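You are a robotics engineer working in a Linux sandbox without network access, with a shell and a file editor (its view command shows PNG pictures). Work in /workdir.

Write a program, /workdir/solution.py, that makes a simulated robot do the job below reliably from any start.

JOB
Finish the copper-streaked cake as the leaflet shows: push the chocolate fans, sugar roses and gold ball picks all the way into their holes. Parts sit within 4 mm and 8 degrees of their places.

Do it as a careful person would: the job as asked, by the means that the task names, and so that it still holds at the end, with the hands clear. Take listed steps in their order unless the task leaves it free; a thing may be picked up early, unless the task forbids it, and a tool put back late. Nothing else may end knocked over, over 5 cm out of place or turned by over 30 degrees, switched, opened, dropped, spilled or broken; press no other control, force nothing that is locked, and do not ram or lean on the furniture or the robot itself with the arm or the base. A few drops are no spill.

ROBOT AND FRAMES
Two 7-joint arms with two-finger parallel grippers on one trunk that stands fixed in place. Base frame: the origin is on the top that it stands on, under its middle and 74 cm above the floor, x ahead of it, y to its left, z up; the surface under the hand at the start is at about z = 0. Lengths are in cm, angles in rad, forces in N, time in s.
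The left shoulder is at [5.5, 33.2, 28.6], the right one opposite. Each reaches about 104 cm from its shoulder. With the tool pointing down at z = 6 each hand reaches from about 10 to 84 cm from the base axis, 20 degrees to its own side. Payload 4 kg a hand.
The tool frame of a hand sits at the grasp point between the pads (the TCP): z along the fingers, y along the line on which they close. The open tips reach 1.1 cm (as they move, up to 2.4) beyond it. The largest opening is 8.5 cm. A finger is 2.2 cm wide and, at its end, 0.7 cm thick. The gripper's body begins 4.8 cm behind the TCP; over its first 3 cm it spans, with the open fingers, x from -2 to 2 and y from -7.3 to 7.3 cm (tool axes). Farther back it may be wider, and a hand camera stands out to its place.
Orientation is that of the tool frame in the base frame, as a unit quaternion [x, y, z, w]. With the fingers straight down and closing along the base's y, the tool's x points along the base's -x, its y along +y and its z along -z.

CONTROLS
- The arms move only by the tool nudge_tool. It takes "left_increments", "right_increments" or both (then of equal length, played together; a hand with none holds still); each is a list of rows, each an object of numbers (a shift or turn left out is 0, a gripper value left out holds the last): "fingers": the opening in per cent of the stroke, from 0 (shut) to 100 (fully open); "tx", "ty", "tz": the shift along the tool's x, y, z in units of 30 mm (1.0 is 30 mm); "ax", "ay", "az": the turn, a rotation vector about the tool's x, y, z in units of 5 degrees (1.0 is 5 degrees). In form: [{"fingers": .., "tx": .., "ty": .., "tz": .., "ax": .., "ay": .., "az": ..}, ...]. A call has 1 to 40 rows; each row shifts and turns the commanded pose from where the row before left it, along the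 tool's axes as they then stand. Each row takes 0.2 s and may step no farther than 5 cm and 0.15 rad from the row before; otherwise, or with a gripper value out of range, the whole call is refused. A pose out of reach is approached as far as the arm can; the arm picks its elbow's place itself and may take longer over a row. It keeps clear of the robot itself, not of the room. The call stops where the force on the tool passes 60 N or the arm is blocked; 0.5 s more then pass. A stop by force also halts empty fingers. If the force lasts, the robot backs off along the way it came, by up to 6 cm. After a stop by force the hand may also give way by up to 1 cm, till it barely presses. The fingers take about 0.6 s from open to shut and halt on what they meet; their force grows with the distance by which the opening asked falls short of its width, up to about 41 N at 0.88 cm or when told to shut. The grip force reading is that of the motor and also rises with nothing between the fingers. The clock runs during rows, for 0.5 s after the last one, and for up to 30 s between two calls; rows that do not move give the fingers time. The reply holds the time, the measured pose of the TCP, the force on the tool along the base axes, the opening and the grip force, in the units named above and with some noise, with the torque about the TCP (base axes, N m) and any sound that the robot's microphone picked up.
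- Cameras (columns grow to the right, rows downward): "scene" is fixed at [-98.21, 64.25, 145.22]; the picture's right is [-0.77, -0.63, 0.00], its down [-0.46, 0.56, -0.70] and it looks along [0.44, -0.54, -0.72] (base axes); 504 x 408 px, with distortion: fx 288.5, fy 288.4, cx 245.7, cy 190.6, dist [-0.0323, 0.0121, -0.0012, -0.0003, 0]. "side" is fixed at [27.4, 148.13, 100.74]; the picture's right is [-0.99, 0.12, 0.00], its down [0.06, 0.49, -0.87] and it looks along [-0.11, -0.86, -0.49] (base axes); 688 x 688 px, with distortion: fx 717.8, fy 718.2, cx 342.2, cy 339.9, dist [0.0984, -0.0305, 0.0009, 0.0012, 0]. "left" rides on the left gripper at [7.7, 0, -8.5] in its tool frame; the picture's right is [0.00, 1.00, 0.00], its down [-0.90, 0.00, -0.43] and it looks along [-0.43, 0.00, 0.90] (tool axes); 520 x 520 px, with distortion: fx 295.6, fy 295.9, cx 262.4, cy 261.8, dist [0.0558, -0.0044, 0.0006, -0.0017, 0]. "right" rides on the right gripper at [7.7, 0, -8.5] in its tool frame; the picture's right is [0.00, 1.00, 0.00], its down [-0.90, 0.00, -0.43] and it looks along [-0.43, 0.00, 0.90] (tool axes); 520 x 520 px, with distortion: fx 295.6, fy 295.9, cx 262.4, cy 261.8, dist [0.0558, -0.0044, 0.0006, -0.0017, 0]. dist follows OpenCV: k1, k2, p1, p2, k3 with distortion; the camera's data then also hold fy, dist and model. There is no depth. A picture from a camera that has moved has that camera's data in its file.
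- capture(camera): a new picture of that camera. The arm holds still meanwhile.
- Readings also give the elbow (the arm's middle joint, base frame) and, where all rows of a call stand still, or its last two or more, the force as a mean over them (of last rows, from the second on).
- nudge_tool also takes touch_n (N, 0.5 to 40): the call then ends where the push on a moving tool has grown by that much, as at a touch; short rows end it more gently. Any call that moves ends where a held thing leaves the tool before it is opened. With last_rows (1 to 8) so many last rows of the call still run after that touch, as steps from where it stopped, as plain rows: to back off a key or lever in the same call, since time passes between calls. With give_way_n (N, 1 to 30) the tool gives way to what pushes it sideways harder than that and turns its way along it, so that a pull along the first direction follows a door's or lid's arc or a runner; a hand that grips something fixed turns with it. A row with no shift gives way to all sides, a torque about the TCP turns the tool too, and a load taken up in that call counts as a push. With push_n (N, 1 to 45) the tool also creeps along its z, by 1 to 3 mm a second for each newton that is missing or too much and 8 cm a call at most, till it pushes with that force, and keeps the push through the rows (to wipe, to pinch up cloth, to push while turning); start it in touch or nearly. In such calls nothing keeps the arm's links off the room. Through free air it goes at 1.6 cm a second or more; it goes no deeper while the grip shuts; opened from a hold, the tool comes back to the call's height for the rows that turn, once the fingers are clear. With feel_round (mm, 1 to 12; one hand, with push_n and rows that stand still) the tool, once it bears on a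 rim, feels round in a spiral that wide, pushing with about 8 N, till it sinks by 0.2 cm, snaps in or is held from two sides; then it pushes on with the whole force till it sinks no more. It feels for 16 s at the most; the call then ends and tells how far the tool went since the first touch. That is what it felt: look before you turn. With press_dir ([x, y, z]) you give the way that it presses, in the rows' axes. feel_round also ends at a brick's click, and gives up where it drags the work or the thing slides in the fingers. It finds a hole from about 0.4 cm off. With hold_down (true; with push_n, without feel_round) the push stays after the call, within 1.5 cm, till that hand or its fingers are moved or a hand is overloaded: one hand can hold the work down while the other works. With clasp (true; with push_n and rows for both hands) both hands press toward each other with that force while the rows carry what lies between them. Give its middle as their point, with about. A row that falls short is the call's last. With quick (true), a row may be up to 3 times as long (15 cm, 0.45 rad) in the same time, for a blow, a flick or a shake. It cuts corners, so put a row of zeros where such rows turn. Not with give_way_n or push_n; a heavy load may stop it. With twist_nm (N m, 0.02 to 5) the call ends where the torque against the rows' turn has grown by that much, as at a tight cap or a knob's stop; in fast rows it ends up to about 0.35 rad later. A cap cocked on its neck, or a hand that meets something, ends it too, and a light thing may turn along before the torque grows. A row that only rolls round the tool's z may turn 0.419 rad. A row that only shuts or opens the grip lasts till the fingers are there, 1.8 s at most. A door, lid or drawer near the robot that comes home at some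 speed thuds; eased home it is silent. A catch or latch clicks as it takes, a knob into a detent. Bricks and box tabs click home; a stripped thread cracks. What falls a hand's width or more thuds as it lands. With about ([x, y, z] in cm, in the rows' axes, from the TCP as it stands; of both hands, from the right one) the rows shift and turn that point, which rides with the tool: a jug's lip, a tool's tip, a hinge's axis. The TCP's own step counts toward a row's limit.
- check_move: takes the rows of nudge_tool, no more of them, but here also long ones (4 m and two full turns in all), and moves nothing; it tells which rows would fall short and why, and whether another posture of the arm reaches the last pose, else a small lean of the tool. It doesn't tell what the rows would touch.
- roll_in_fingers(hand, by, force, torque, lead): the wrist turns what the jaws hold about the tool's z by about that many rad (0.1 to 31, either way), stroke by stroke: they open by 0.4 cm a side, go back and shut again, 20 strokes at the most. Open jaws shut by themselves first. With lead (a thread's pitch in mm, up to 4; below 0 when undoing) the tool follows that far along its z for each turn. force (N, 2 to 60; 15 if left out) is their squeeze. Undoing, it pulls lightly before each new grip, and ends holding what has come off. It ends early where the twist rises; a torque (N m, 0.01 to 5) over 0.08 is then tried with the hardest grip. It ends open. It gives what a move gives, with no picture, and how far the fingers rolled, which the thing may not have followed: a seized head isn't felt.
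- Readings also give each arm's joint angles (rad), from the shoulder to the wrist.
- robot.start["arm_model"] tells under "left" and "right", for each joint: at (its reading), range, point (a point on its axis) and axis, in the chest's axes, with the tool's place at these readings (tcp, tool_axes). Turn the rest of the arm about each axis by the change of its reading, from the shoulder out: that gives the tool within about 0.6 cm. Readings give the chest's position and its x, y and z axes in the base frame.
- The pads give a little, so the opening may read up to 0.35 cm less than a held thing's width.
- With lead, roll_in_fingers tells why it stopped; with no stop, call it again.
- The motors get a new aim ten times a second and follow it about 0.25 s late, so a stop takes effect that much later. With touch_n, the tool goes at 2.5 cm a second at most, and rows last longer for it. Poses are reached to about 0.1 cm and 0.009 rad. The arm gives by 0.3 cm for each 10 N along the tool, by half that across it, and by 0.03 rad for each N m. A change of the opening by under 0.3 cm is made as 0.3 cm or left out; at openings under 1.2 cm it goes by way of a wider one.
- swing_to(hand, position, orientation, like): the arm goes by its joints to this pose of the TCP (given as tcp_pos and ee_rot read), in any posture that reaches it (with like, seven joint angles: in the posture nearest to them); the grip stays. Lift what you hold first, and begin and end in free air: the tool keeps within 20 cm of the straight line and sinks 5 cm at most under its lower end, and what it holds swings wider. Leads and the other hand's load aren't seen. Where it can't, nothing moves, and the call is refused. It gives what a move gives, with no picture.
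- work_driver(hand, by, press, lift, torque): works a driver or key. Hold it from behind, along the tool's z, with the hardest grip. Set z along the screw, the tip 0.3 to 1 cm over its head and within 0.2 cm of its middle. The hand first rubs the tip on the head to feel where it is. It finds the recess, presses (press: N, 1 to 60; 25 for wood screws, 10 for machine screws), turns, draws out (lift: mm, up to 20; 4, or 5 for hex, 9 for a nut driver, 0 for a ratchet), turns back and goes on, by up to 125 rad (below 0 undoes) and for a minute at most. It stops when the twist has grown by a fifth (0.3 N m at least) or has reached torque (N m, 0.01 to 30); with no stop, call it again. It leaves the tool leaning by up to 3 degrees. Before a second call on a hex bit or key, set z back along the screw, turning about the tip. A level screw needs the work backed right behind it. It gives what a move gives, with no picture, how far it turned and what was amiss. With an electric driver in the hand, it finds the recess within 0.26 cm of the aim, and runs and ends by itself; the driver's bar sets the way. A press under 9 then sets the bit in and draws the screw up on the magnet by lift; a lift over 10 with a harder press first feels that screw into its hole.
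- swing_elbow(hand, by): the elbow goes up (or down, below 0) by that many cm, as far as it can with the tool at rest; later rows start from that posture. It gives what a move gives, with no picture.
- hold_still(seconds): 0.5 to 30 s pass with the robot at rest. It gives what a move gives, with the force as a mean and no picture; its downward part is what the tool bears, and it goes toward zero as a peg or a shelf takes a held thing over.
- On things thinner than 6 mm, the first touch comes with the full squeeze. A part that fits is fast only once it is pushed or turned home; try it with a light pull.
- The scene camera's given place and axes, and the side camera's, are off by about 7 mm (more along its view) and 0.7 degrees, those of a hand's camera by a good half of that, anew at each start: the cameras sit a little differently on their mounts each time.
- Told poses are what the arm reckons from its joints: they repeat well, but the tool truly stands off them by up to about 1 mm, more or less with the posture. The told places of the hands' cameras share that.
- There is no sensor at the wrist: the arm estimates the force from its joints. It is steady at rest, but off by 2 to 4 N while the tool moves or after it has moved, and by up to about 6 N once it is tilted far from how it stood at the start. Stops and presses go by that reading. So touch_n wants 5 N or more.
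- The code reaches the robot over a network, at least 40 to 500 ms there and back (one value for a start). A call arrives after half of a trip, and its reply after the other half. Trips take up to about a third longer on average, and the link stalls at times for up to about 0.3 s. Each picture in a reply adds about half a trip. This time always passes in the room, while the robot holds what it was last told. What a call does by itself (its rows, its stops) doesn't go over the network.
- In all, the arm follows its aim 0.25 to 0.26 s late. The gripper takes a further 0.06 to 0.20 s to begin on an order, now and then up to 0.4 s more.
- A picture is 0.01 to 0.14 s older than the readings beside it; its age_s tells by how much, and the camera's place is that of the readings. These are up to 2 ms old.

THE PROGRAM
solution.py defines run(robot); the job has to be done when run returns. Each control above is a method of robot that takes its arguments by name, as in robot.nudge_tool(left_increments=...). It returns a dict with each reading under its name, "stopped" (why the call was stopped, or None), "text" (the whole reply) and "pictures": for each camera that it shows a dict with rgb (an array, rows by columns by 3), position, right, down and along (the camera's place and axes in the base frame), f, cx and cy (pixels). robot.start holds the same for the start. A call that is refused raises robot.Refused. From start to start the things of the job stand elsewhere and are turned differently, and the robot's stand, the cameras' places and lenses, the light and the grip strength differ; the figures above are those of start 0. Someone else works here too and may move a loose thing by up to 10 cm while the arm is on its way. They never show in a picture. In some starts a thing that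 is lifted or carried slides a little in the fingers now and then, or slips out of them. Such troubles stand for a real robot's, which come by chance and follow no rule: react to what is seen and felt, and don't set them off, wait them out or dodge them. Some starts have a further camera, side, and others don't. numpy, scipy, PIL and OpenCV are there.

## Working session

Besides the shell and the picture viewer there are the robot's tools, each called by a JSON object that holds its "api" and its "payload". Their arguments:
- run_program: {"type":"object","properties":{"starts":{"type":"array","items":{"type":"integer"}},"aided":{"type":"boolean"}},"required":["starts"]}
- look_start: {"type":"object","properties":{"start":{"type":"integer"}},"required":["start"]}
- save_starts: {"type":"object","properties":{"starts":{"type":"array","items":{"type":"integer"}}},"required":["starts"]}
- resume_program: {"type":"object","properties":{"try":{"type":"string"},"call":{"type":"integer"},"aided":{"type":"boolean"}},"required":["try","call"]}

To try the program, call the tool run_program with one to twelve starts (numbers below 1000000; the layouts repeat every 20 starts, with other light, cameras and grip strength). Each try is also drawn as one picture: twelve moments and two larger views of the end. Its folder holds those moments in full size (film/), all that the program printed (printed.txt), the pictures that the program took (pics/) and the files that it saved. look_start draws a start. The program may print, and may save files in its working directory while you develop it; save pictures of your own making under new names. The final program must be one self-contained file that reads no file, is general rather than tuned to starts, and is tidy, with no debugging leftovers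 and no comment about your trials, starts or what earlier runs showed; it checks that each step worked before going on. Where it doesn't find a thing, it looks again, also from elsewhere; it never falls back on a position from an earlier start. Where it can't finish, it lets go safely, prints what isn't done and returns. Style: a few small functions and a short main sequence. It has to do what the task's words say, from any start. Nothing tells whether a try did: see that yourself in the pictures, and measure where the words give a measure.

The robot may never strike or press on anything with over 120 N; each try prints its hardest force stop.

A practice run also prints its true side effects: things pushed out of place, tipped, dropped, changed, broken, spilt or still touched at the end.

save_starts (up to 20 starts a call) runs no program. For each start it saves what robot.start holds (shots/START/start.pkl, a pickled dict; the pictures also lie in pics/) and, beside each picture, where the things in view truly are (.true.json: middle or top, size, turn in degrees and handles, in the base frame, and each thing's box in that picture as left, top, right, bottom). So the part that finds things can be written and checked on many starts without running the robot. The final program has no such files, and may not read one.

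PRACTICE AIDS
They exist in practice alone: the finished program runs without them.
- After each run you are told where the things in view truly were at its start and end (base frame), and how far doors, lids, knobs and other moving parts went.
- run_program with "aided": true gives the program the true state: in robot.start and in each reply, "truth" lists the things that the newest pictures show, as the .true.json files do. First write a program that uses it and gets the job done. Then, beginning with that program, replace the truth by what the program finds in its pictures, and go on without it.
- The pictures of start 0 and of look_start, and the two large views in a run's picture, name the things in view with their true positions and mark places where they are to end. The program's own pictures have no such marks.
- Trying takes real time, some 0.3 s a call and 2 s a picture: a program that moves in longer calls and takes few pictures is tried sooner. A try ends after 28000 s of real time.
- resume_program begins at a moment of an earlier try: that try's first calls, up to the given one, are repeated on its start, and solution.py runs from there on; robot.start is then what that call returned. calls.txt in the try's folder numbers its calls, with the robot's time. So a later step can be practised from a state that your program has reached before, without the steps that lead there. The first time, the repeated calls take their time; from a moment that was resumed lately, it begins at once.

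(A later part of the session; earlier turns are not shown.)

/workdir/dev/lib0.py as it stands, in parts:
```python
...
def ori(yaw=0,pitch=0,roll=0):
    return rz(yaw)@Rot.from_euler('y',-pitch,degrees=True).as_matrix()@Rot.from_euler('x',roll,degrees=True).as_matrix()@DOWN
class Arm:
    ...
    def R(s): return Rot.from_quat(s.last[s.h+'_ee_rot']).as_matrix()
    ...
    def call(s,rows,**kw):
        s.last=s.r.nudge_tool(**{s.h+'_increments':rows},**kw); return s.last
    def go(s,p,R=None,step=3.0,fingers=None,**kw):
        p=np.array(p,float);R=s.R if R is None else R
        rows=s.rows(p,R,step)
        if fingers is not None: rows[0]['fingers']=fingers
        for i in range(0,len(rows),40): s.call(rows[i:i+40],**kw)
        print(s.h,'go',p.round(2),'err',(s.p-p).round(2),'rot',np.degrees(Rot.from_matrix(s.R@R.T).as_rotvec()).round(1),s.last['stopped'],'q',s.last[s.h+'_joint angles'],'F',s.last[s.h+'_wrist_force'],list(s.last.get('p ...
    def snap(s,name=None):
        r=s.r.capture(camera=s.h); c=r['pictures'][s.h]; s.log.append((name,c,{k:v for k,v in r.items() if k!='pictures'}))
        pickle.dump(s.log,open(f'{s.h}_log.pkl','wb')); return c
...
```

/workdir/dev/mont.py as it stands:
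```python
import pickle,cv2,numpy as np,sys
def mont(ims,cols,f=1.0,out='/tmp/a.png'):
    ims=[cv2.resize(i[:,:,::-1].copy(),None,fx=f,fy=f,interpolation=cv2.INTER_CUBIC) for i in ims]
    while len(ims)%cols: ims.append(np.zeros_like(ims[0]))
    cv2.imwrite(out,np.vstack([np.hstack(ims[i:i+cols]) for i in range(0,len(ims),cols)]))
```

{"api": "run_program", "payload": {"starts": [0], "aided": true}}

```text
start 0: the program ran to its end; ended at 179 s after 121 calls; force stops 0; side effects: large ball broken; small ball broken; picture: runs/006_start0/film.png
truly, at the start (base frame, cm): copper-streaked cake middle [29.2, 30.0, 10.4], turned -90.0 degrees; copper chocolate fan middle [24.1, 7.0, 5.3], turned -90.0 degrees; copper chocolate fan middle [24.1, -2.0, 5.3], turned -90.0 degrees; large gold ball pick middle [23.9, 65.1, 4.3], turned -90.0 degrees; large gold ball pick middle [24.0, 58.1, 4.3], turned -90.0 degrees; white sugar rose middle [18.4, 9.5, 3.9], turned -90.0 degrees; pink sugar rose middle [18.6, 2.6, 3.9], turned -90.0 degrees; pink sugar rose middle [18.6, -4.4, 3.9], turned -90.0 degrees; small gold ball pick middle [23.9, 51.0, 3.7], turned -90.0 degrees; small gold ball pick middle [18.5, 49.1, 3.7], turned -90.0 degrees; small gold ball pick middle [18.5, 54.9, 3.7], turned -90.0 degrees; small gold ball pick middle [18.5, 60.7, 3.7], turned -90.0 degrees; small gold ball pick middle [18.5, 66.5, 3.7], turned -90.0 degrees; cake topper leaflet middle [60.0, -5.4, 13.3], turned -89.0 degrees; low turntable platter middle [29.2, 30.0, 3.7], turned to -0.0 degrees (shut 0.0, open 360.0); cake topper board middle [31.7, 30.0, 1.7], turned -90.0 degrees
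truly, at the end (base frame, cm): copper-streaked cake middle [29.2, 30.0, 10.4], turned -90.0 degrees; copper chocolate fan middle [35.1, 33.3, 17.8], turned -62.0 degrees; copper chocolate fan middle [24.1, -2.0, 5.3], turned -90.0 degrees; large gold ball pick middle [24.0, 65.1, 4.3], turned -90.0 degrees; large gold ball pick middle [30.5, 27.9, 16.8], turned -95.0 degrees; white sugar rose middle [18.4, 9.5, 3.9], turned -90.0 degrees; pink sugar rose middle [25.5, 35.9, 16.4], turned -89.0 degrees; pink sugar rose middle [18.6, -4.4, 3.9], turned -90.0 degrees; small gold ball pick middle [21.8, 32.7, 16.2], turned -91.0 degrees; small gold ball pick middle [18.5, 49.1, 3.7], turned -90.0 degrees; small gold ball pick middle [18.5, 54.9, 3.7], turned -90.0 degrees; small gold ball pick middle [18.5, 60.7, 3.7], turned -90.0 degrees; small gold ball pick middle [18.5, 66.5, 3.7], turned -90.0 degrees; low turntable platter middle [29.2, 30.0, 3.7], turned to -0.3 degrees (shut 0.0, open 360.0); cake topper board middle [31.7, 30.0, 1.7], turned -90.0 degrees; cake topper leaflet middle [60.0, -5.4, 13.3], turned -89.0 degrees
truly, parts that move: low turntable platter turns from 0 (shut) to 360 (open) degrees: -0 at the start, -1.1 to 1.5 on the way, -0.3 at the end
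54, 0.024, -0.452, 1.97, 0.023, 1.152, 1.072] F [-1.4, -2.0, 0.8] [] t 155.8
([34.9, 33.5, 22.8], -62.0, 1, [18.9, 26.8])
left go [35.02 33.27 24.7 ] err [ 0.06 -0.11  0.11] rot [-0.4 -0.3 -0. ] None q [-0.445, 0.049, -0.454, 2.019, 0.026, 1.077, 1.059] F [-0.5, 0.2, 0.6] [] t 158.7
left go [35.02 33.27 24.  ] err [-0.04  0.02 -0.01] rot [-0.2  0.3  0. ] None q [-0.445, 0.063, -0.452, 2.037, 0.03, 1.052, 1.059] F [-1.5, -2.8, 2.1] [] t 162.0
  d 2.7 ([35.0, 33.4, 20.0], -62.0, 0, [16.1, 23.9]) []
left go [35.02 33.27 23.4 ] err [-0.01  0.01  0.03] rot [ 0.1  0.1 -0. ] None q [-0.442, 0.073, -0.452, 2.047, 0.035, 1.033, 1.052] F [-1.4, -3.9, 3.1] [] t 163.5
  d 2.1 ([35.0, 33.3, 19.4], -62.0, 1, [15.5, 23.3]) []
left go [35.02 33.27 22.3 ] err [-0.03  0.01 -0.06] rot [ 0.1 -0.1 -0. ] None q [-0.436, 0.091, -0.452, 2.075, 0.047, 0.99, 1.04] F [-1.9, -3.7, 2.3] [] t 165.7
  d 1.0 ([34.9, 33.4, 18.2], -62.0, 1, [14.3, 22.1]) []
left go [35.02 33.27 21.8 ] err [-0.01 -0.03  0.04] rot [0. 0. 0.] None q [-0.433, 0.098, -0.452, 2.082, 0.051, 0.976, 1.033] F [-2.2, -5.1, 5.5] [] t 167.2
  d 0.5 ([35.0, 33.3, 17.8], -62.0, 1, [13.9, 21.7]) []
left go [35.02 33.27 21.55] err [ 0.03 -0.02  0.07] rot [0. 0. 0.] None q [-0.431, 0.101, -0.452, 2.087, 0.054, 0.967, 1.031] F [-3.0, -3.7, 5.4] [] t 168.6
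  d 0.25 ([35.0, 33.3, 17.6], -62.0, 1, [13.7, 21.5]) []
left go [35.02 33.27 21.4 ] err [ 0.04  0.01 -0.02] rot [ 0.  -0.2 -0. ] None q [-0.429, 0.106, -0.452, 2.093, 0.056, 0.958, 1.028] F [-1.4, -3.0, 3.3] [] t 169.9
  d 0.1 ([35.0, 33.4, 17.4], -62.0, 1, [13.4, 21.3]) []
left go [35.02 33.27 21.3 ] err [ 0.    0.05 -0.02] rot [ 0.  -0.2 -0. ] None q [-0.52, 0.112, -0.55, 2.096, 0.073, 0.949, 1.011] F [-0.6, -3.6, 6.9] [] t 171.0
  d 0 ([35.0, 33.4, 17.2], -62.0, 0, [13.3, 21.2]) []
left go [35.02 33.27 21.2 ] err [0.   0.05 0.06] rot [0. 0. 0.] None q [-0.518, 0.113, -0.55, 2.096, 0.075, 0.949, 1.007] F [-0.3, -2.7, 3.9] [] t 172.1
  d -0.1 ([35.0, 33.4, 17.2], -62.0, 0, [13.3, 21.1]) []
left go [35.02 33.27 21.1 ] err [ 0.04 -0.04  0.  ] rot [ 0.1 -0.1  0. ] None q [-0.513, 0.115, -0.552, 2.1, 0.08, 0.942, 0.997] F [-0.7, 0.4, 3.5] [] t 173.3
  d -0.2 ([35.0, 33.3, 17.1], -62.0, 0, [13.2, 21.0]) []
rel ([35.1, 33.3, 17.8], -62.0, 0, [13.9, 21.7]) [0.0, -0.6, 1.0]
left go [35.02 33.27 28.  ] err [-0.01 -0.05 -0.01] rot [-0.1 -0.1  0.1] None q [-0.541, 0.007, -0.529, 1.946, 0.007, 1.185, 1.086] F [-0.2, -3.4, -0.3] [] t 177.9
([35.1, 33.3, 17.8], -62.0, 0, [13.9, 21.7])
```

```bash
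cd /workdir && d=$(ls -d runs/* | tail -1); sed -E 's/ rot \[[^]]*\]//; s/ q \[[^]]*\]//' $d/printed.txt | cut -c1-220
```

```text
right go [ 36. -15.  28.] err [ 0.03 -0.03 -0.05] None F [3.4, 1.6, -0.4] [] t 3.6
left go [24. 58. 30.] err [-0.02  0.02 -0.01] None F [-1.6, -0.8, 0.6] [] t 7.3
left go [24. 58. 28.] err [-0.02  0.    0.  ] None F [0.0, -1.7, 2.8] [] t 11.0
right go [37. 12. 18.] err [-0.04  0.06  0.  ] None F [1.1, -0.3, -1.5] [] t 14.2
left go [23.95 58.1  27.  ] err [-0.04 -0.03  0.07] None F [-1.2, -3.1, 0.8] [] t 15.3
left go [23.95 58.1  11.2 ] err [ 0.    0.08 -0.05] None F [-1.1, -2.5, 0.1] [] t 17.4
left go [23.95 58.1   7.2 ] err [-0.05 -0.09  0.  ] None F [0.6, -2.7, 0.5] [] t 19.2
held 2.0 40.1 [0.4, -2.8, 2.6] ([24.0, 58.0, 4.3], -91.0, 2, [1.3, 7.3])
left go [23.95 58.1  11.2 ] err [ 0.07  0.01 -0.06] None F [0.0, -1.7, 0.1] [] t 24.5
left go [23.95 58.1  30.  ] err [ 0.   -0.03  0.01] None F [0.2, -1.4, -0.1] [] t 26.9
left go [30.43 27.68 24.7 ] err [-0.05  0.04  0.02] None F [-1.1, 0.8, 0.3] [] t 30.1
([30.4, 27.7, 21.7], -91.0, 2, [18.7, 24.7])
left go [30.43 27.68 22.5 ] err [0.02 0.02 0.04] None F [-0.7, -2.2, 0.5] [] t 33.0
left go [30.43 27.68 21.8 ] err [-0.02 -0.04 -0.03] None F [-0.9, -0.4, 2.5] [] t 36.0
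  d 2.2 ([30.5, 27.6, 18.7], -91.0, 2, [15.7, 21.7]) []
left go [30.43 27.68 21.2 ] err [0.   0.01 0.02] None F [-1.1, -2.0, 2.5] [] t 37.5
  d 1.6 ([30.5, 27.7, 18.2], -91.0, 2, [15.2, 21.2]) []
left go [30.43 27.68 20.6 ] err [ 0.05  0.04 -0.02] None F [-0.8, -1.6, 1.3] [] t 39.3
  d 1.0 ([30.5, 27.7, 17.6], -91.0, 2, [14.6, 20.6]) []
left go [30.43 27.68 20.1 ] err [ 0.   -0.03 -0.02] None F [0.9, -0.1, 0.8] [] t 40.8
  d 0.5 ([30.5, 27.6, 17.1], -91.0, 2, [14.1, 20.1]) []
left go [30.43 27.68 19.85] err [ 0.01 -0.01  0.07] None F [1.5, 0.7, 2.3] [] t 42.1
  d 0.25 ([30.5, 27.6, 16.9], -91.0, 2, [13.9, 19.9]) []
left go [30.43 27.68 19.7 ] err [0.01 0.02 0.02] None F [0.2, -1.4, 5.2] [] t 43.5
  d 0.1 ([30.5, 27.7, 16.7], -91.0, 2, [13.7, 19.7]) []
left go [30.43 27.68 19.6 ] err [-0.01  0.02  0.01] None F [0.4, -1.5, 3.5] [] t 44.6
  d 0 ([30.5, 27.7, 16.6], -91.0, 2, [13.6, 19.6]) []
left go [30.43 27.68 19.5 ] err [0.01 0.02 0.01] None F [-1.6, -1.2, 8.2] [] t 45.8
  d -0.1 ([30.5, 27.7, 16.5], -91.0, 2, [13.5, 19.5]) []
left go [30.43 27.68 19.4 ] err [-0.01  0.02 -0.01] None F [-0.6, -2.8, 3.4] [] t 46.9
  d -0.2 ([30.5, 27.7, 16.4], -91.0, 2, [13.4, 19.4]) []
rel ([30.5, 27.8, 16.8], -91.0, 4, [13.8, 19.9]) [0.6, -0.6, 0.5]
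left go [30.43 27.68 28.  ] err [-0.03 -0.08  0.02] None F [-0.6, 0.6, 0.4] [] t 51.4
([30.5, 27.8, 16.8], -91.0, 4, [13.8, 19.9])
left go [23.9 51.  27. ] err [ 0.06  0.02 -0.04] None F [-0.4, -2.1, 0.4] [] t 55.6
left go [23.9 51.  10.9] err [ 0.01  0.03 -0.04] None F [-1.3, -2.1, 1.9] [] t 57.9
left go [23.9 51.   6.9] err [-0.09  0.03  0.03] None F [-0.5, -1.7, 2.6] [] t 59.6
held 1.37 40.4 [-0.3, -1.5, 2.7] ([23.9, 51.0, 3.7], -91.0, 2, [1.4, 6.1])
left go [23.9 51.  10.9] err [ 0.02 -0.01 -0.03] None F [0.9, -2.6, -1.1] [] t 64.8
left go [23.9 51.  30. ] err [ 0.11 -0.02 -0.04] None F [-0.7, -2.2, 1.3] [] t 67.1
left go [21.84 32.56 24.4 ] err [-0.06  0.05 -0.05] None F [-1.1, 0.8, 2.0] [] t 69.5
([21.8, 32.6, 21.1], -91.0, 2, [18.7, 23.4])
left go [21.84 32.56 22.2 ] err [ 0.   -0.01 -0.03] None F [0.1, -1.8, 0.1] [] t 72.5
left go [21.84 32.56 21.5 ] err [-0.02  0.   -0.02] None F [-0.7, -1.9, 3.9] [] t 75.5
  d 2.2 ([21.8, 32.5, 18.2], -91.0, 1, [15.9, 20.5]) []
left go [21.84 32.56 20.9 ] err [0.04 0.01 0.01] None F [-1.6, -1.5, 2.6] [] t 77.1
  d 1.6 ([21.9, 32.5, 17.6], -91.0, 2, [15.3, 20.0]) []
left go [21.84 32.56 20.3 ] err [0.02 0.   0.05] None F [-1.4, -1.7, 1.7] [] t 78.8
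  d 1.0 ([21.8, 32.5, 17.1], -91.0, 2, [14.7, 19.4]) []
left go [21.84 32.56 19.8 ] err [0.02 0.   0.  ] None F [-1.2, -1.4, 0.7] [] t 80.3
  d 0.5 ([21.8, 32.5, 16.5], -91.0, 2, [14.2, 18.9]) []
left go [21.84 32.56 19.55] err [ 0.02 -0.02 -0.02] None F [-0.1, -2.0, 1.7] [] t 81.7
  d 0.25 ([21.8, 32.5, 16.2], -91.0, 2, [13.9, 18.6]) []
left go [21.84 32.56 19.4 ] err [ 0.02 -0.01  0.09] None F [0.0, -2.3, 4.6] [] t 82.9
  d 0.1 ([21.8, 32.5, 16.2], -91.0, 2, [13.8, 18.6]) []
left go [21.84 32.56 19.3 ] err [0.01 0.06 0.04] None F [0.9, -1.8, 3.5] [] t 84.0
  d 0 ([21.8, 32.6, 16.1], -91.0, 2, [13.7, 18.4]) []
left go [21.84 32.56 19.2 ] err [-0.07  0.    0.02] None F [0.6, -1.2, 7.8] [] t 85.1
  d -0.1 ([21.8, 32.6, 16.0], -91.0, 1, [13.6, 18.3]) []
left go [21.84 32.56 19.1 ] err [-0.05 -0.07 -0.03] None F [-0.8, -1.5, 4.3] [] t 86.3
  d -0.2 ([21.8, 32.5, 15.8], -91.0, 2, [13.4, 18.2]) []
rel ([21.8, 32.7, 16.2], -91.0, 4, [13.8, 18.6]) [0.5, -2.1, 0.4]
left go [21.84 32.56 28.  ] err [-0.06 -0.06 -0.02] None F [0.4, -1.0, -0.6] [] t 91.1
([21.8, 32.7, 16.2], -91.0, 4, [13.8, 18.6])
right go [ 40. -15.  28.] err [-0.06 -0.08  0.04] None F [1.0, 0.6, -0.5] [] t 95.5
left go [18.6  2.6 27. ] err [-0.02 -0.05 -0.04] None F [-0.9, -0.8, 0.0] [] t 98.7
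left go [18.6  2.6 11. ] err [ 0.07 -0.02 -0.01] None F [0.3, 0.2, 2.0] [] t 100.8
left go [18.6  2.6  7. ] err [-0.06 -0.04  0.01] None F [-1.1, -1.1, 2.3] [] t 102.6
held 3.28 41.0 [-1.1, -1.0, 2.9] ([18.5, 2.5, 3.9], -91.0, 2, [1.3, 6.5])
left go [18.6  2.6 11. ] err [-0.04  0.04 -0.02] None F [-0.6, -2.6, -1.0] [] t 107.8
left go [18.6  2.6 30. ] err [-0.02  0.06  0.05] None F [1.0, -2.0, -0.2] [] t 110.1
left go [25.43 35.76 24.6 ] err [-0.12 -0.01 -0.15] None F [-1.1, -2.3, 0.9] [] t 113.5
([25.4, 35.7, 21.3], -91.0, 2, [18.7, 23.9])
left go [25.43 35.76 22.4 ] err [ 0.05 -0.08  0.05] None F [-0.1, -1.9, 1.2] [] t 116.6
left go [25.43 35.76 21.7 ] err [0.07 0.05 0.04] None F [-0.7, 0.0, 3.3] [] t 119.6
  d 2.2 ([25.5, 35.8, 18.6], -91.0, 2, [16.0, 21.2]) []
left go [25.43 35.76 21.1 ] err [-0.09  0.01  0.02] None F [-1.9, 0.4, 3.3] [] t 121.3
  d 1.6 ([25.4, 35.8, 18.0], -90.0, 2, [15.4, 20.6]) []
left go [25.43 35.76 20.5 ] err [0.01 0.07 0.11] None F [-2.9, 1.8, 4.2] [] t 123.1
  d 1.0 ([25.5, 35.8, 17.5], -91.0, 2, [14.9, 20.1]) []
left go [25.43 35.76 20.  ] err [ 0.01  0.03 -0.01] None F [-4.7, 2.2, 5.6] [] t 124.8
  d 0.5 ([25.5, 35.8, 16.9], -90.0, 2, [14.3, 19.5]) []
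left go [25.43 35.76 19.75] err [-0.03  0.01  0.07] None F [-4.5, 2.3, 6.5] [] t 126.2
  d 0.25 ([25.4, 35.8, 16.7], -90.0, 2, [14.1, 19.3]) []
left go [25.43 35.76 19.6 ] err [ 0.02  0.04 -0.05] None F [-4.7, 1.7, 6.8] [] t 127.5
  d 0.1 ([25.5, 35.8, 16.4], -90.0, 2, [13.8, 19.0]) []
left go [25.43 35.76 19.5 ] err [-0.01  0.01 -0.03] None F [-4.1, 1.3, 6.5] [] t 128.6
  d 0 ([25.4, 35.8, 16.3], -90.0, 2, [13.8, 18.9]) []
left go [25.43 35.76 19.4 ] err [-0.03  0.01  0.03] None F [-4.1, 1.2, 5.3] [] t 129.7
  d -0.1 ([25.4, 35.8, 16.3], -90.0, 2, [13.7, 18.9]) []
left go [25.43 35.76 19.3 ] err [0.01 0.01 0.08] None F [-6.6, 4.4, 7.0] [] t 130.8
  d -0.2 ([25.4, 35.8, 16.3], -90.0, 2, [13.7, 18.8]) []
rel ([25.4, 35.8, 16.4], -90.0, 2, [13.8, 19.0]) [-1.3, -1.6, 1.7]
left go [25.43 35.76 28.  ] err [ 0.04 -0.14 -0.16] None F [-0.8, -3.2, -0.1] [] t 136.5
([25.4, 35.8, 16.4], -90.0, 2, [13.8, 19.0])
left go [24.12  7.   27.  ] err [-0.01 -0.08  0.03] None F [-0.1, -0.7, 0.4] [] t 141.8
left go [24.12  7.   13.3 ] err [-0.02  0.11 -0.02] None F [1.0, -1.3, 0.9] [] t 143.9
left go [24.12  7.    9.3 ] err [ 0.03 -0.03  0.01] None F [0.0, -1.1, 1.5] [] t 145.6
held 0.4 36.4 [0.1, -1.1, 1.5] ([24.1, 7.0, 5.3], -90.0, 0, [1.4, 9.2])
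left go [24.12  7.   13.3 ] err [-0.05  0.   -0.01] None F [0.0, -2.5, 0.7] [] t 150.6
left go [24.12  7.   30.  ] err [ 0.02 -0.02 -0.02] None F [-0.2, -0.7, 0.2] [] t 152.7
left go [35.02 33.27 26.9 ] err [-0.05  0.11 -0.05] None F [-1.4, -2.0, 0.8] [] t 155.8
([34.9, 33.5, 22.8], -62.0, 1, [18.9, 26.8])
left go [35.02 33.27 24.7 ] err [ 0.06 -0.11  0.11] None F [-0.5, 0.2, 0.6] [] t 158.7
left go [35.02 33.27 24.  ] err [-0.04  0.02 -0.01] None F [-1.5, -2.8, 2.1] [] t 162.0
  d 2.7 ([35.0, 33.4, 20.0], -62.0, 0, [16.1, 23.9]) []
left go [35.02 33.27 23.4 ] err [-0.01  0.01  0.03] None F [-1.4, -3.9, 3.1] [] t 163.5
  d 2.1 ([35.0, 33.3, 19.4], -62.0, 1, [15.5, 23.3]) []
left go [35.02 33.27 22.3 ] err [-0.03  0.01 -0.06] None F [-1.9, -3.7, 2.3] [] t 165.7
  d 1.0 ([34.9, 33.4, 18.2], -62.0, 1, [14.3, 22.1]) []
left go [35.02 33.27 21.8 ] err [-0.01 -0.03  0.04] None F [-2.2, -5.1, 5.5] [] t 167.2
  d 0.5 ([35.0, 33.3, 17.8], -62.0, 1, [13.9, 21.7]) []
left go [35.02 33.27 21.55] err [ 0.03 -0.02  0.07] None F [-3.0, -3.7, 5.4] [] t 168.6
  d 0.25 ([35.0, 33.3, 17.6], -62.0, 1, [13.7, 21.5]) []
left go [35.02 33.27 21.4 ] err [ 0.04  0.01 -0.02] None F [-1.4, -3.0, 3.3] [] t 169.9
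  d 0.1 ([35.0, 33.4, 17.4], -62.0, 1, [13.4, 21.3]) []
left go [35.02 33.27 21.3 ] err [ 0.    0.05 -0.02] None F [-0.6, -3.6, 6.9] [] t 171.0
  d 0 ([35.0, 33.4, 17.2], -62.0, 0, [13.3, 21.2]) []
left go [35.02 33.27 21.2 ] err [0.   0.05 0.06] None F [-0.3, -2.7, 3.9] [] t 172.1
  d -0.1 ([35.0, 33.4, 17.2], -62.0, 0, [13.3, 21.1]) []
left go [35.02 33.27 21.1 ] err [ 0.04 -0.04  0.  ] None F [-0.7, 0.4, 3.5] [] t 173.3
  d -0.2 ([35.0, 33.3, 17.1], -62.0, 0, [13.2, 21.0]) []
rel ([35.1, 33.3, 17.8], -62.0, 0, [13.9, 21.7]) [0.0, -0.6, 1.0]
left go [35.02 33.27 28.  ] err [-0.01 -0.05 -0.01] None F [-0.2, -3.4, -0.3] [] t 177.9
([35.1, 33.3, 17.8], -62.0, 0, [13.9, 21.7])
```

```bash
cd /workdir/runs/006_start0; python3 -c "
import sys;sys.path.insert(0,'/workdir/dev')
from mont import *
L=pickle.load(open('left_log.pkl','rb'));R=pickle.load(open('right_log.pkl','rb'))
mont([c['rgb'][190:430,170:370] for n,c,r in L],6,1.5)
mont([c['rgb'][60:380,60:460] for n,c,r in R[:8]],4,1.1,'/tmp/b.png')
"
```

```text
(no output)
```

View /tmp/a.png

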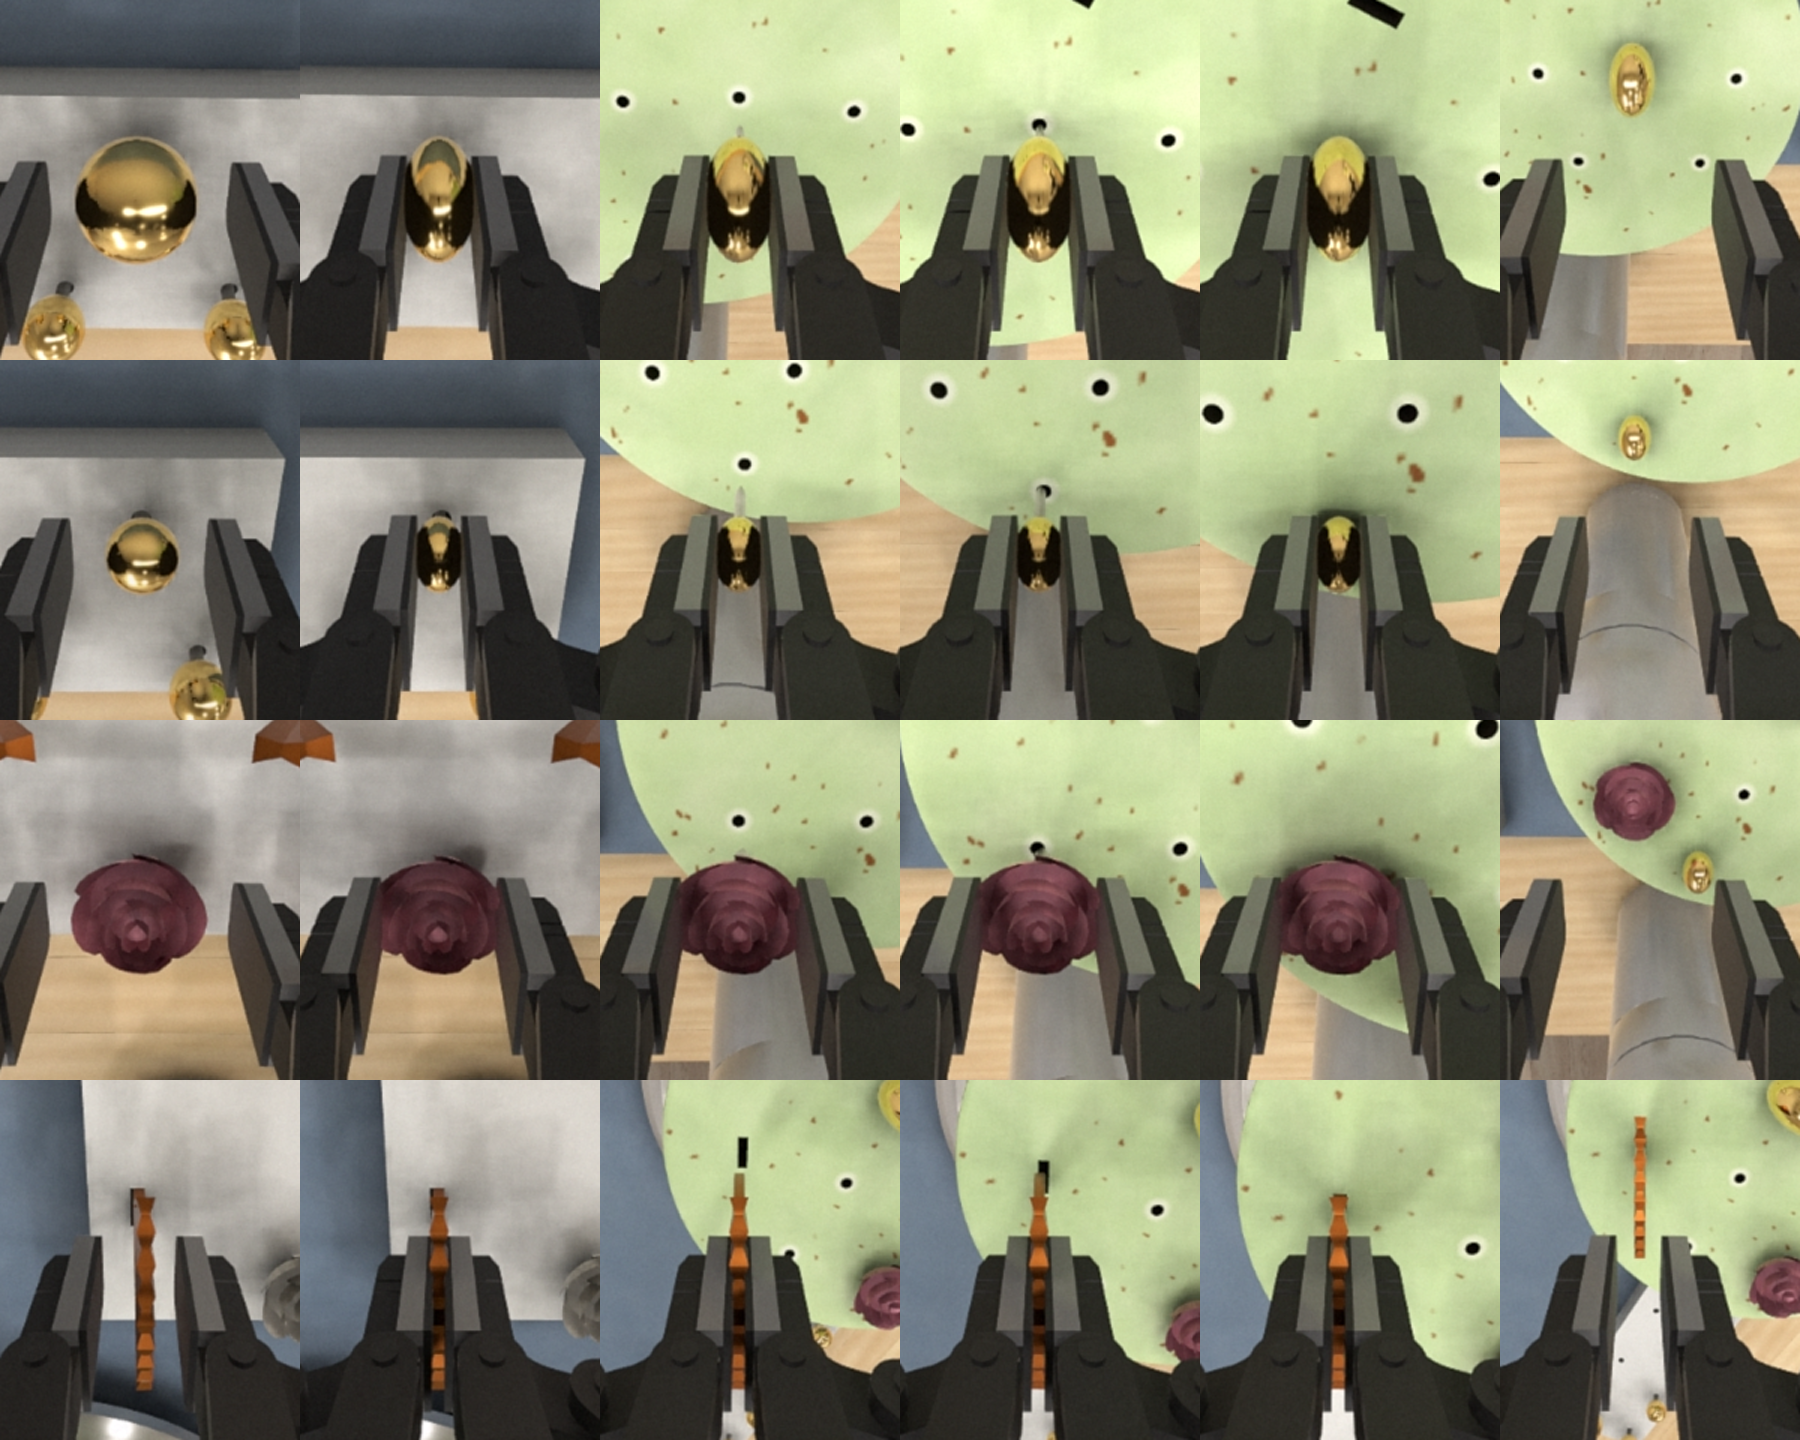

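View /tmp/b.png

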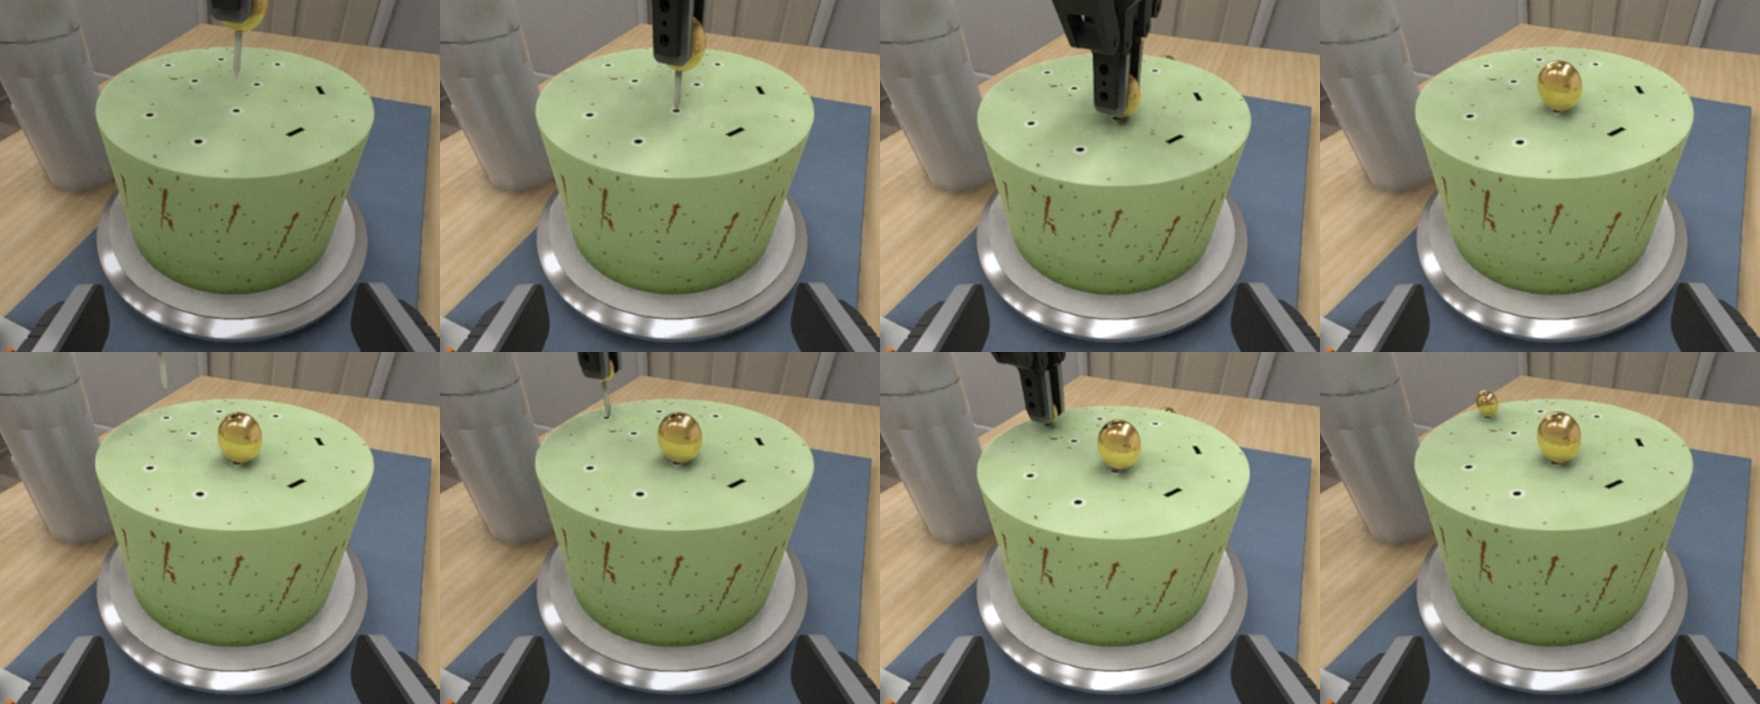

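```bash
cd /workdir && cat dev/lib0.py > solution.py; cat >> solution.py <<'E'
def near(L,p):
    T=[t for t in L.last['truth'] if 'size' in t and 'cake' not in t['name']]
    t=min(T,key=lambda t:np.linalg.norm(np.array(t['centre'])-p));return t['centre'],t['size'],t['yaw'],t['tilt'],t['foot_top_z']
def extra(L): return [l for l in L.last['text'].split('\n') if not l.startswith(('left','right','time','chest'))]
def setw(L,w):
    L.call([{'fingers':w/8.5*100},{},{}]);return L.last['left_width'],L.last['left_grasp_force']
def run(robot):
    L=Arm(robot,'left')
    L.go([24,58,30],ori(-90,0))
    L.go([24,58,20],ori(-180,0))
    ims=[]
    for src,w,zt,ds in [([23.95,58.1],3.2,4.8,[-0.1,0,0.05,.1,.15,.2,.25,.3,.4,.5,.6,.8]),([23.9,51.0],2.0,4.5,[-0.1,0,0.05,.1,.15,.2,.25,.3,.4,.5])]:
        L.go([*src,14],fingers=(w+1.2)/8.5*100);L.go([*src,zt+2.4],step=1)
        for d in ds:
            a=setw(L,w-d);e=extra(L);setw(L,w+0.8);L.snap('d%s'%d)
            print('W',w,d,a,e,near(L,L.p))
        L.go([*src,14])
    # firm push and pull on a rose
    src=[18.6,2.6];hole=[25.43,30.77]
    L.go([24,50,28]);L.go([*src,28],fingers=60);L.go([*src,11]);L.go([*src,7.0],step=1);print('W',setw(L,2.9))
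    L.go([*src,11],step=1);L.go([*src,27]);L.go([*hole,23]);L.go([*hole,20],step=0.3)
    for z in [19.7,19.5,19.3,19.1,18.9,18.7,19.3,19.6,19.8,20.1,20.5,21]:
        L.go([*hole,z],step=0.1);print('W z',z,L.p,L.last['left_wrist_force'],near(L,L.p),extra(L))
    print('W',setw(L,4.0),near(L,L.p));L.go([*hole,28]);L.snap('end')
E
```

```text
(no output)
```

{"api": "run_program", "payload": {"starts": [0], "aided": true}}

```text
start 0: the program ran to its end; ended at 160 s after 98 calls; force stops 0; side effects: none; picture: runs/007_start0/film.png
truly, at the start (base frame, cm): copper-streaked cake middle [29.2, 30.0, 10.4], turned -90.0 degrees; copper chocolate fan middle [24.1, 7.0, 5.3], turned -90.0 degrees; copper chocolate fan middle [24.1, -2.0, 5.3], turned -90.0 degrees; large gold ball pick middle [23.9, 65.1, 4.3], turned -90.0 degrees; large gold ball pick middle [24.0, 58.1, 4.3], turned -90.0 degrees; white sugar rose middle [18.4, 9.5, 3.9], turned -90.0 degrees; pink sugar rose middle [18.6, 2.6, 3.9], turned -90.0 degrees; pink sugar rose middle [18.6, -4.4, 3.9], turned -90.0 degrees; small gold ball pick middle [23.9, 51.0, 3.7], turned -90.0 degrees; small gold ball pick middle [18.5, 49.1, 3.7], turned -90.0 degrees; small gold ball pick middle [18.5, 54.9, 3.7], turned -90.0 degrees; small gold ball pick middle [18.5, 60.7, 3.7], turned -90.0 degrees; small gold ball pick middle [18.5, 66.5, 3.7], turned -90.0 degrees; cake topper leaflet middle [60.0, -5.4, 13.3], turned -89.0 degrees; low turntable platter middle [29.2, 30.0, 3.7], turned to -0.0 degrees (shut 0.0, open 360.0); cake topper board middle [31.7, 30.0, 1.7], turned -90.0 degrees
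truly, at the end (base frame, cm): copper-streaked cake middle [29.1, 30.0, 10.4], turned -88.0 degrees; copper chocolate fan middle [24.1, 7.0, 5.3], turned -90.0 degrees; copper chocolate fan middle [24.1, -2.0, 5.3], turned -90.0 degrees; large gold ball pick middle [24.0, 65.1, 4.3], turned -90.0 degrees; large gold ball pick middle [24.0, 58.1, 4.3], turned -90.0 degrees; white sugar rose middle [18.4, 9.5, 3.9], turned -90.0 degrees; pink sugar rose middle [25.3, 30.7, 16.4], turned -91.0 degrees; pink sugar rose middle [18.6, -4.4, 3.9], turned -90.0 degrees; small gold ball pick middle [23.9, 51.0, 3.7], turned -90.0 degrees; small gold ball pick middle [18.5, 49.1, 3.7], turned -90.0 degrees; small gold ball pick middle [18.5, 54.9, 3.7], turned -90.0 degrees; small gold ball pick middle [18.5, 60.7, 3.7], turned -90.0 degrees; small gold ball pick middle [18.5, 66.5, 3.7], turned -90.0 degrees; low turntable platter middle [29.2, 30.0, 3.7], turned to 2.1 degrees (shut 0.0, open 360.0); cake topper board middle [31.7, 30.0, 1.7], turned -90.0 degrees; cake topper leaflet middle [60.0, -5.4, 13.3], turned -89.0 degrees
truly, parts that move: low turntable platter turns from 0 (shut) to 360 (open) degrees: -0 at the start, -0 to 2.4 on the way, 2.1 at the end
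30.7, 16.0], [3.3, 3.3, 5.0], -90.0, 3, [13.4, 18.6]) []
left go [25.43 30.77 18.9 ] err [-0.02 -0.08  0.02] rot [ 0.1  0.1 -0. ] None q [-0.651, -0.108, -0.679, 2.365, -0.087, 0.866, 0.037] F [-3.4, 0.0, 7.6] [] t 142.4
W z 18.9 [25.41 30.69 18.92] [-3.4, 0.0, 7.6] ([25.4, 30.6, 15.8], [3.3, 3.3, 5.0], -90.0, 3, [13.2, 18.4]) []
left go [25.43 30.77 18.7 ] err [0.   0.02 0.06] rot [-0.1  0.   0. ] None q [-0.651, -0.103, -0.677, 2.37, -0.086, 0.857, 0.038] F [-3.1, -1.4, 6.9] [] t 143.9
W z 18.7 [25.43 30.79 18.76] [-3.1, -1.4, 6.9] ([25.4, 30.7, 15.7], [3.3, 3.3, 5.0], -90.0, 3, [13.0, 18.3]) []
left go [25.43 30.77 19.3 ] err [-0.05  0.03 -0.22] rot [ 0.1 -0.  -0. ] None q [-0.651, -0.113, -0.672, 2.363, -0.091, 0.873, 0.045] F [-2.3, -0.4, 1.6] [] t 146.0
W z 19.3 [25.38 30.8  19.08] [-2.3, -0.4, 1.6] ([25.3, 30.7, 16.0], [3.3, 3.3, 5.0], -90.0, 3, [13.4, 18.6]) []
left go [25.43 30.77 19.6 ] err [-0.04  0.06 -0.13] rot [-0.1  0.1  0. ] None q [-0.651, -0.122, -0.661, 2.353, -0.098, 0.894, 0.059] F [-3.2, -1.2, -0.9] [] t 148.2
W z 19.6 [25.39 30.83 19.47] [-3.2, -1.2, -0.9] ([25.3, 30.8, 16.4], [3.3, 3.3, 5.0], -90.0, 3, [13.8, 19.0]) []
left go [25.43 30.77 19.8 ] err [-0.02  0.03 -0.12] rot [0. 0. 0.] None q [-0.649, -0.126, -0.66, 2.346, -0.098, 0.906, 0.059] F [-4.7, -1.1, -5.6] [] t 149.9
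W z 19.8 [25.41 30.8  19.68] [-4.7, -1.1, -5.6] ([25.3, 30.8, 16.6], [3.3, 3.3, 5.0], -90.0, 3, [14.0, 19.3]) []
left go [25.43 30.77 20.1 ] err [ 0.03 -0.01  0.  ] rot [ 0.1 -0.  -0. ] None q [-0.648, -0.138, -0.654, 2.335, -0.103, 0.923, 0.068] F [-3.2, -1.0, -3.6] [] t 151.9
W z 20.1 [25.46 30.76 20.1 ] [-3.2, -1.0, -3.6] ([25.4, 30.7, 17.1], [3.3, 3.3, 5.0], -90.0, 4, [14.4, 19.7]) []
left go [25.43 30.77 20.5 ] err [ 0.09 -0.05  0.07] rot [-0.1 -0.2  0.1] None q [-0.702, -0.157, -0.689, 2.325, -0.122, 0.942, 0.094] F [-2.5, -0.2, -0.4] [] t 153.8
W z 20.5 [25.52 30.72 20.57] [-2.5, -0.2, -0.4] ([25.4, 30.7, 17.5], [3.3, 3.3, 5.0], -90.0, 5, [14.8, 20.2]) []
left go [25.43 30.77 21.  ] err [0.06 0.   0.21] rot [-0.1 -0.3 -0.1] None q [-0.7, -0.178, -0.665, 2.314, -0.136, 0.97, 0.122] F [-0.3, -3.1, 1.1] [] t 155.8
W z 21 [25.49 30.77 21.21] [-0.3, -3.1, 1.1] ([25.4, 30.7, 18.1], [3.3, 3.3, 5.0], -90.0, 4, [15.5, 20.8]) []
W (4.03, 0.0) ([25.3, 30.7, 16.4], [3.3, 3.3, 5.0], -91.0, 2, [13.9, 19.0])
left go [25.43 30.77 28.  ] err [-0.05 -0.05 -0.01] rot [-0.  -0.1 -0. ] None q [-0.677, -0.295, -0.552, 2.142, -0.162, 1.253, 0.201] F [0.5, -1.3, 1.1] [] t 159.0
```

```bash
cd /workdir && d=$(ls -d runs/* | tail -1); grep ^W $d/printed.txt | head -24| cut -c1-220; cd $d;  python3 -c "
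import sys;sys.path.insert(0,'/workdir/dev')
from mont import *
L=pickle.load(open('left_log.pkl','rb'))
mont([c['rgb'][265:385,205:325] for n,c,r in L],12,1.2)
"
```

```text
W 3.2 -0.1 (3.31, 0.1) [] ([24.0, 58.1, 4.3], [3.2, 3.2, 5.8], -90.0, 2, [1.3, 7.3])
W 3.2 0 (3.2, 0.1) [] ([24.0, 58.1, 4.3], [3.2, 3.2, 5.8], -90.0, 2, [1.3, 7.3])
W 3.2 0.05 (3.17, 0.8) [] ([24.0, 58.1, 4.3], [3.2, 3.2, 5.8], -90.0, 2, [1.3, 7.3])
W 3.2 0.1 (3.17, 0.6) [] ([24.0, 58.1, 4.3], [3.2, 3.2, 5.8], -90.0, 2, [1.3, 7.3])
W 3.2 0.15 (3.11, 1.6) [] ([24.0, 58.1, 4.3], [3.2, 3.2, 5.8], -90.0, 2, [1.3, 7.3])
W 3.2 0.2 (3.11, 3.0) [] ([24.0, 58.1, 4.3], [3.2, 3.2, 5.8], -90.0, 2, [1.3, 7.3])
W 3.2 0.25 (3.11, 3.3) [] ([24.0, 58.1, 4.3], [3.2, 3.2, 5.8], -90.0, 2, [1.3, 7.3])
W 3.2 0.3 (3.08, 3.0) [] ([24.0, 58.1, 4.3], [3.2, 3.2, 5.8], -90.0, 2, [1.3, 7.3])
W 3.2 0.4 (3.08, 5.6) [] ([24.0, 58.1, 4.3], [3.2, 3.2, 5.8], -90.0, 2, [1.3, 7.3])
W 3.2 0.5 (3.04, 9.0) [] ([24.0, 58.1, 4.3], [3.2, 3.2, 5.8], -90.0, 2, [1.3, 7.3])
W 3.2 0.6 (3.01, 11.3) [] ([24.0, 58.1, 4.3], [3.2, 3.2, 5.8], -90.0, 2, [1.3, 7.3])
W 3.2 0.8 (2.95, 17.1) [] ([24.0, 58.1, 4.3], [3.2, 3.2, 5.8], -90.0, 2, [1.3, 7.3])
W 2.0 -0.1 (2.09, 0.2) [] ([23.9, 51.1, 3.7], [2.0, 2.0, 4.6], -90.0, 2, [1.3, 6.1])
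W 2.0 0 (2.0, 0.0) [] ([23.8, 51.0, 3.7], [2.0, 2.0, 4.6], -90.0, 2, [1.4, 6.1])
W 2.0 0.05 (2.0, 0.0) [] ([23.8, 51.0, 3.7], [2.0, 2.0, 4.6], -90.0, 2, [1.4, 6.1])
W 2.0 0.1 (1.96, 1.3) [] ([23.8, 51.0, 3.7], [2.0, 2.0, 4.6], -90.0, 2, [1.4, 6.1])
W 2.0 0.15 (1.96, 2.1) [] ([23.8, 51.0, 3.7], [2.0, 2.0, 4.6], -90.0, 2, [1.4, 6.1])
W 2.0 0.2 (1.93, 3.4) [] ([23.8, 51.0, 3.7], [2.0, 2.0, 4.6], -90.0, 2, [1.4, 6.1])
W 2.0 0.25 (1.93, 3.2) [] ([23.8, 51.0, 3.7], [2.0, 2.0, 4.6], -90.0, 2, [1.4, 6.1])
W 2.0 0.3 (1.93, 6.3) [] ([23.8, 51.0, 3.7], [2.0, 2.0, 4.6], -90.0, 2, [1.4, 6.1])
W 2.0 0.4 (1.87, 7.6) [] ([23.8, 51.0, 3.7], [2.0, 2.0, 4.6], -90.0, 2, [1.4, 6.1])
W 2.0 0.5 (1.87, 10.6) [] ([23.8, 51.0, 3.7], [2.0, 2.0, 4.6], -90.0, 2, [1.4, 6.1])
W (3.28, 11.8)
W z 19.7 [25.43 30.78 19.81] [-1.0, -2.0, 1.8] ([25.4, 30.7, 16.7], [3.3, 3.3, 5.0], -90.0, 2, [14.1, 19.2]) []
```

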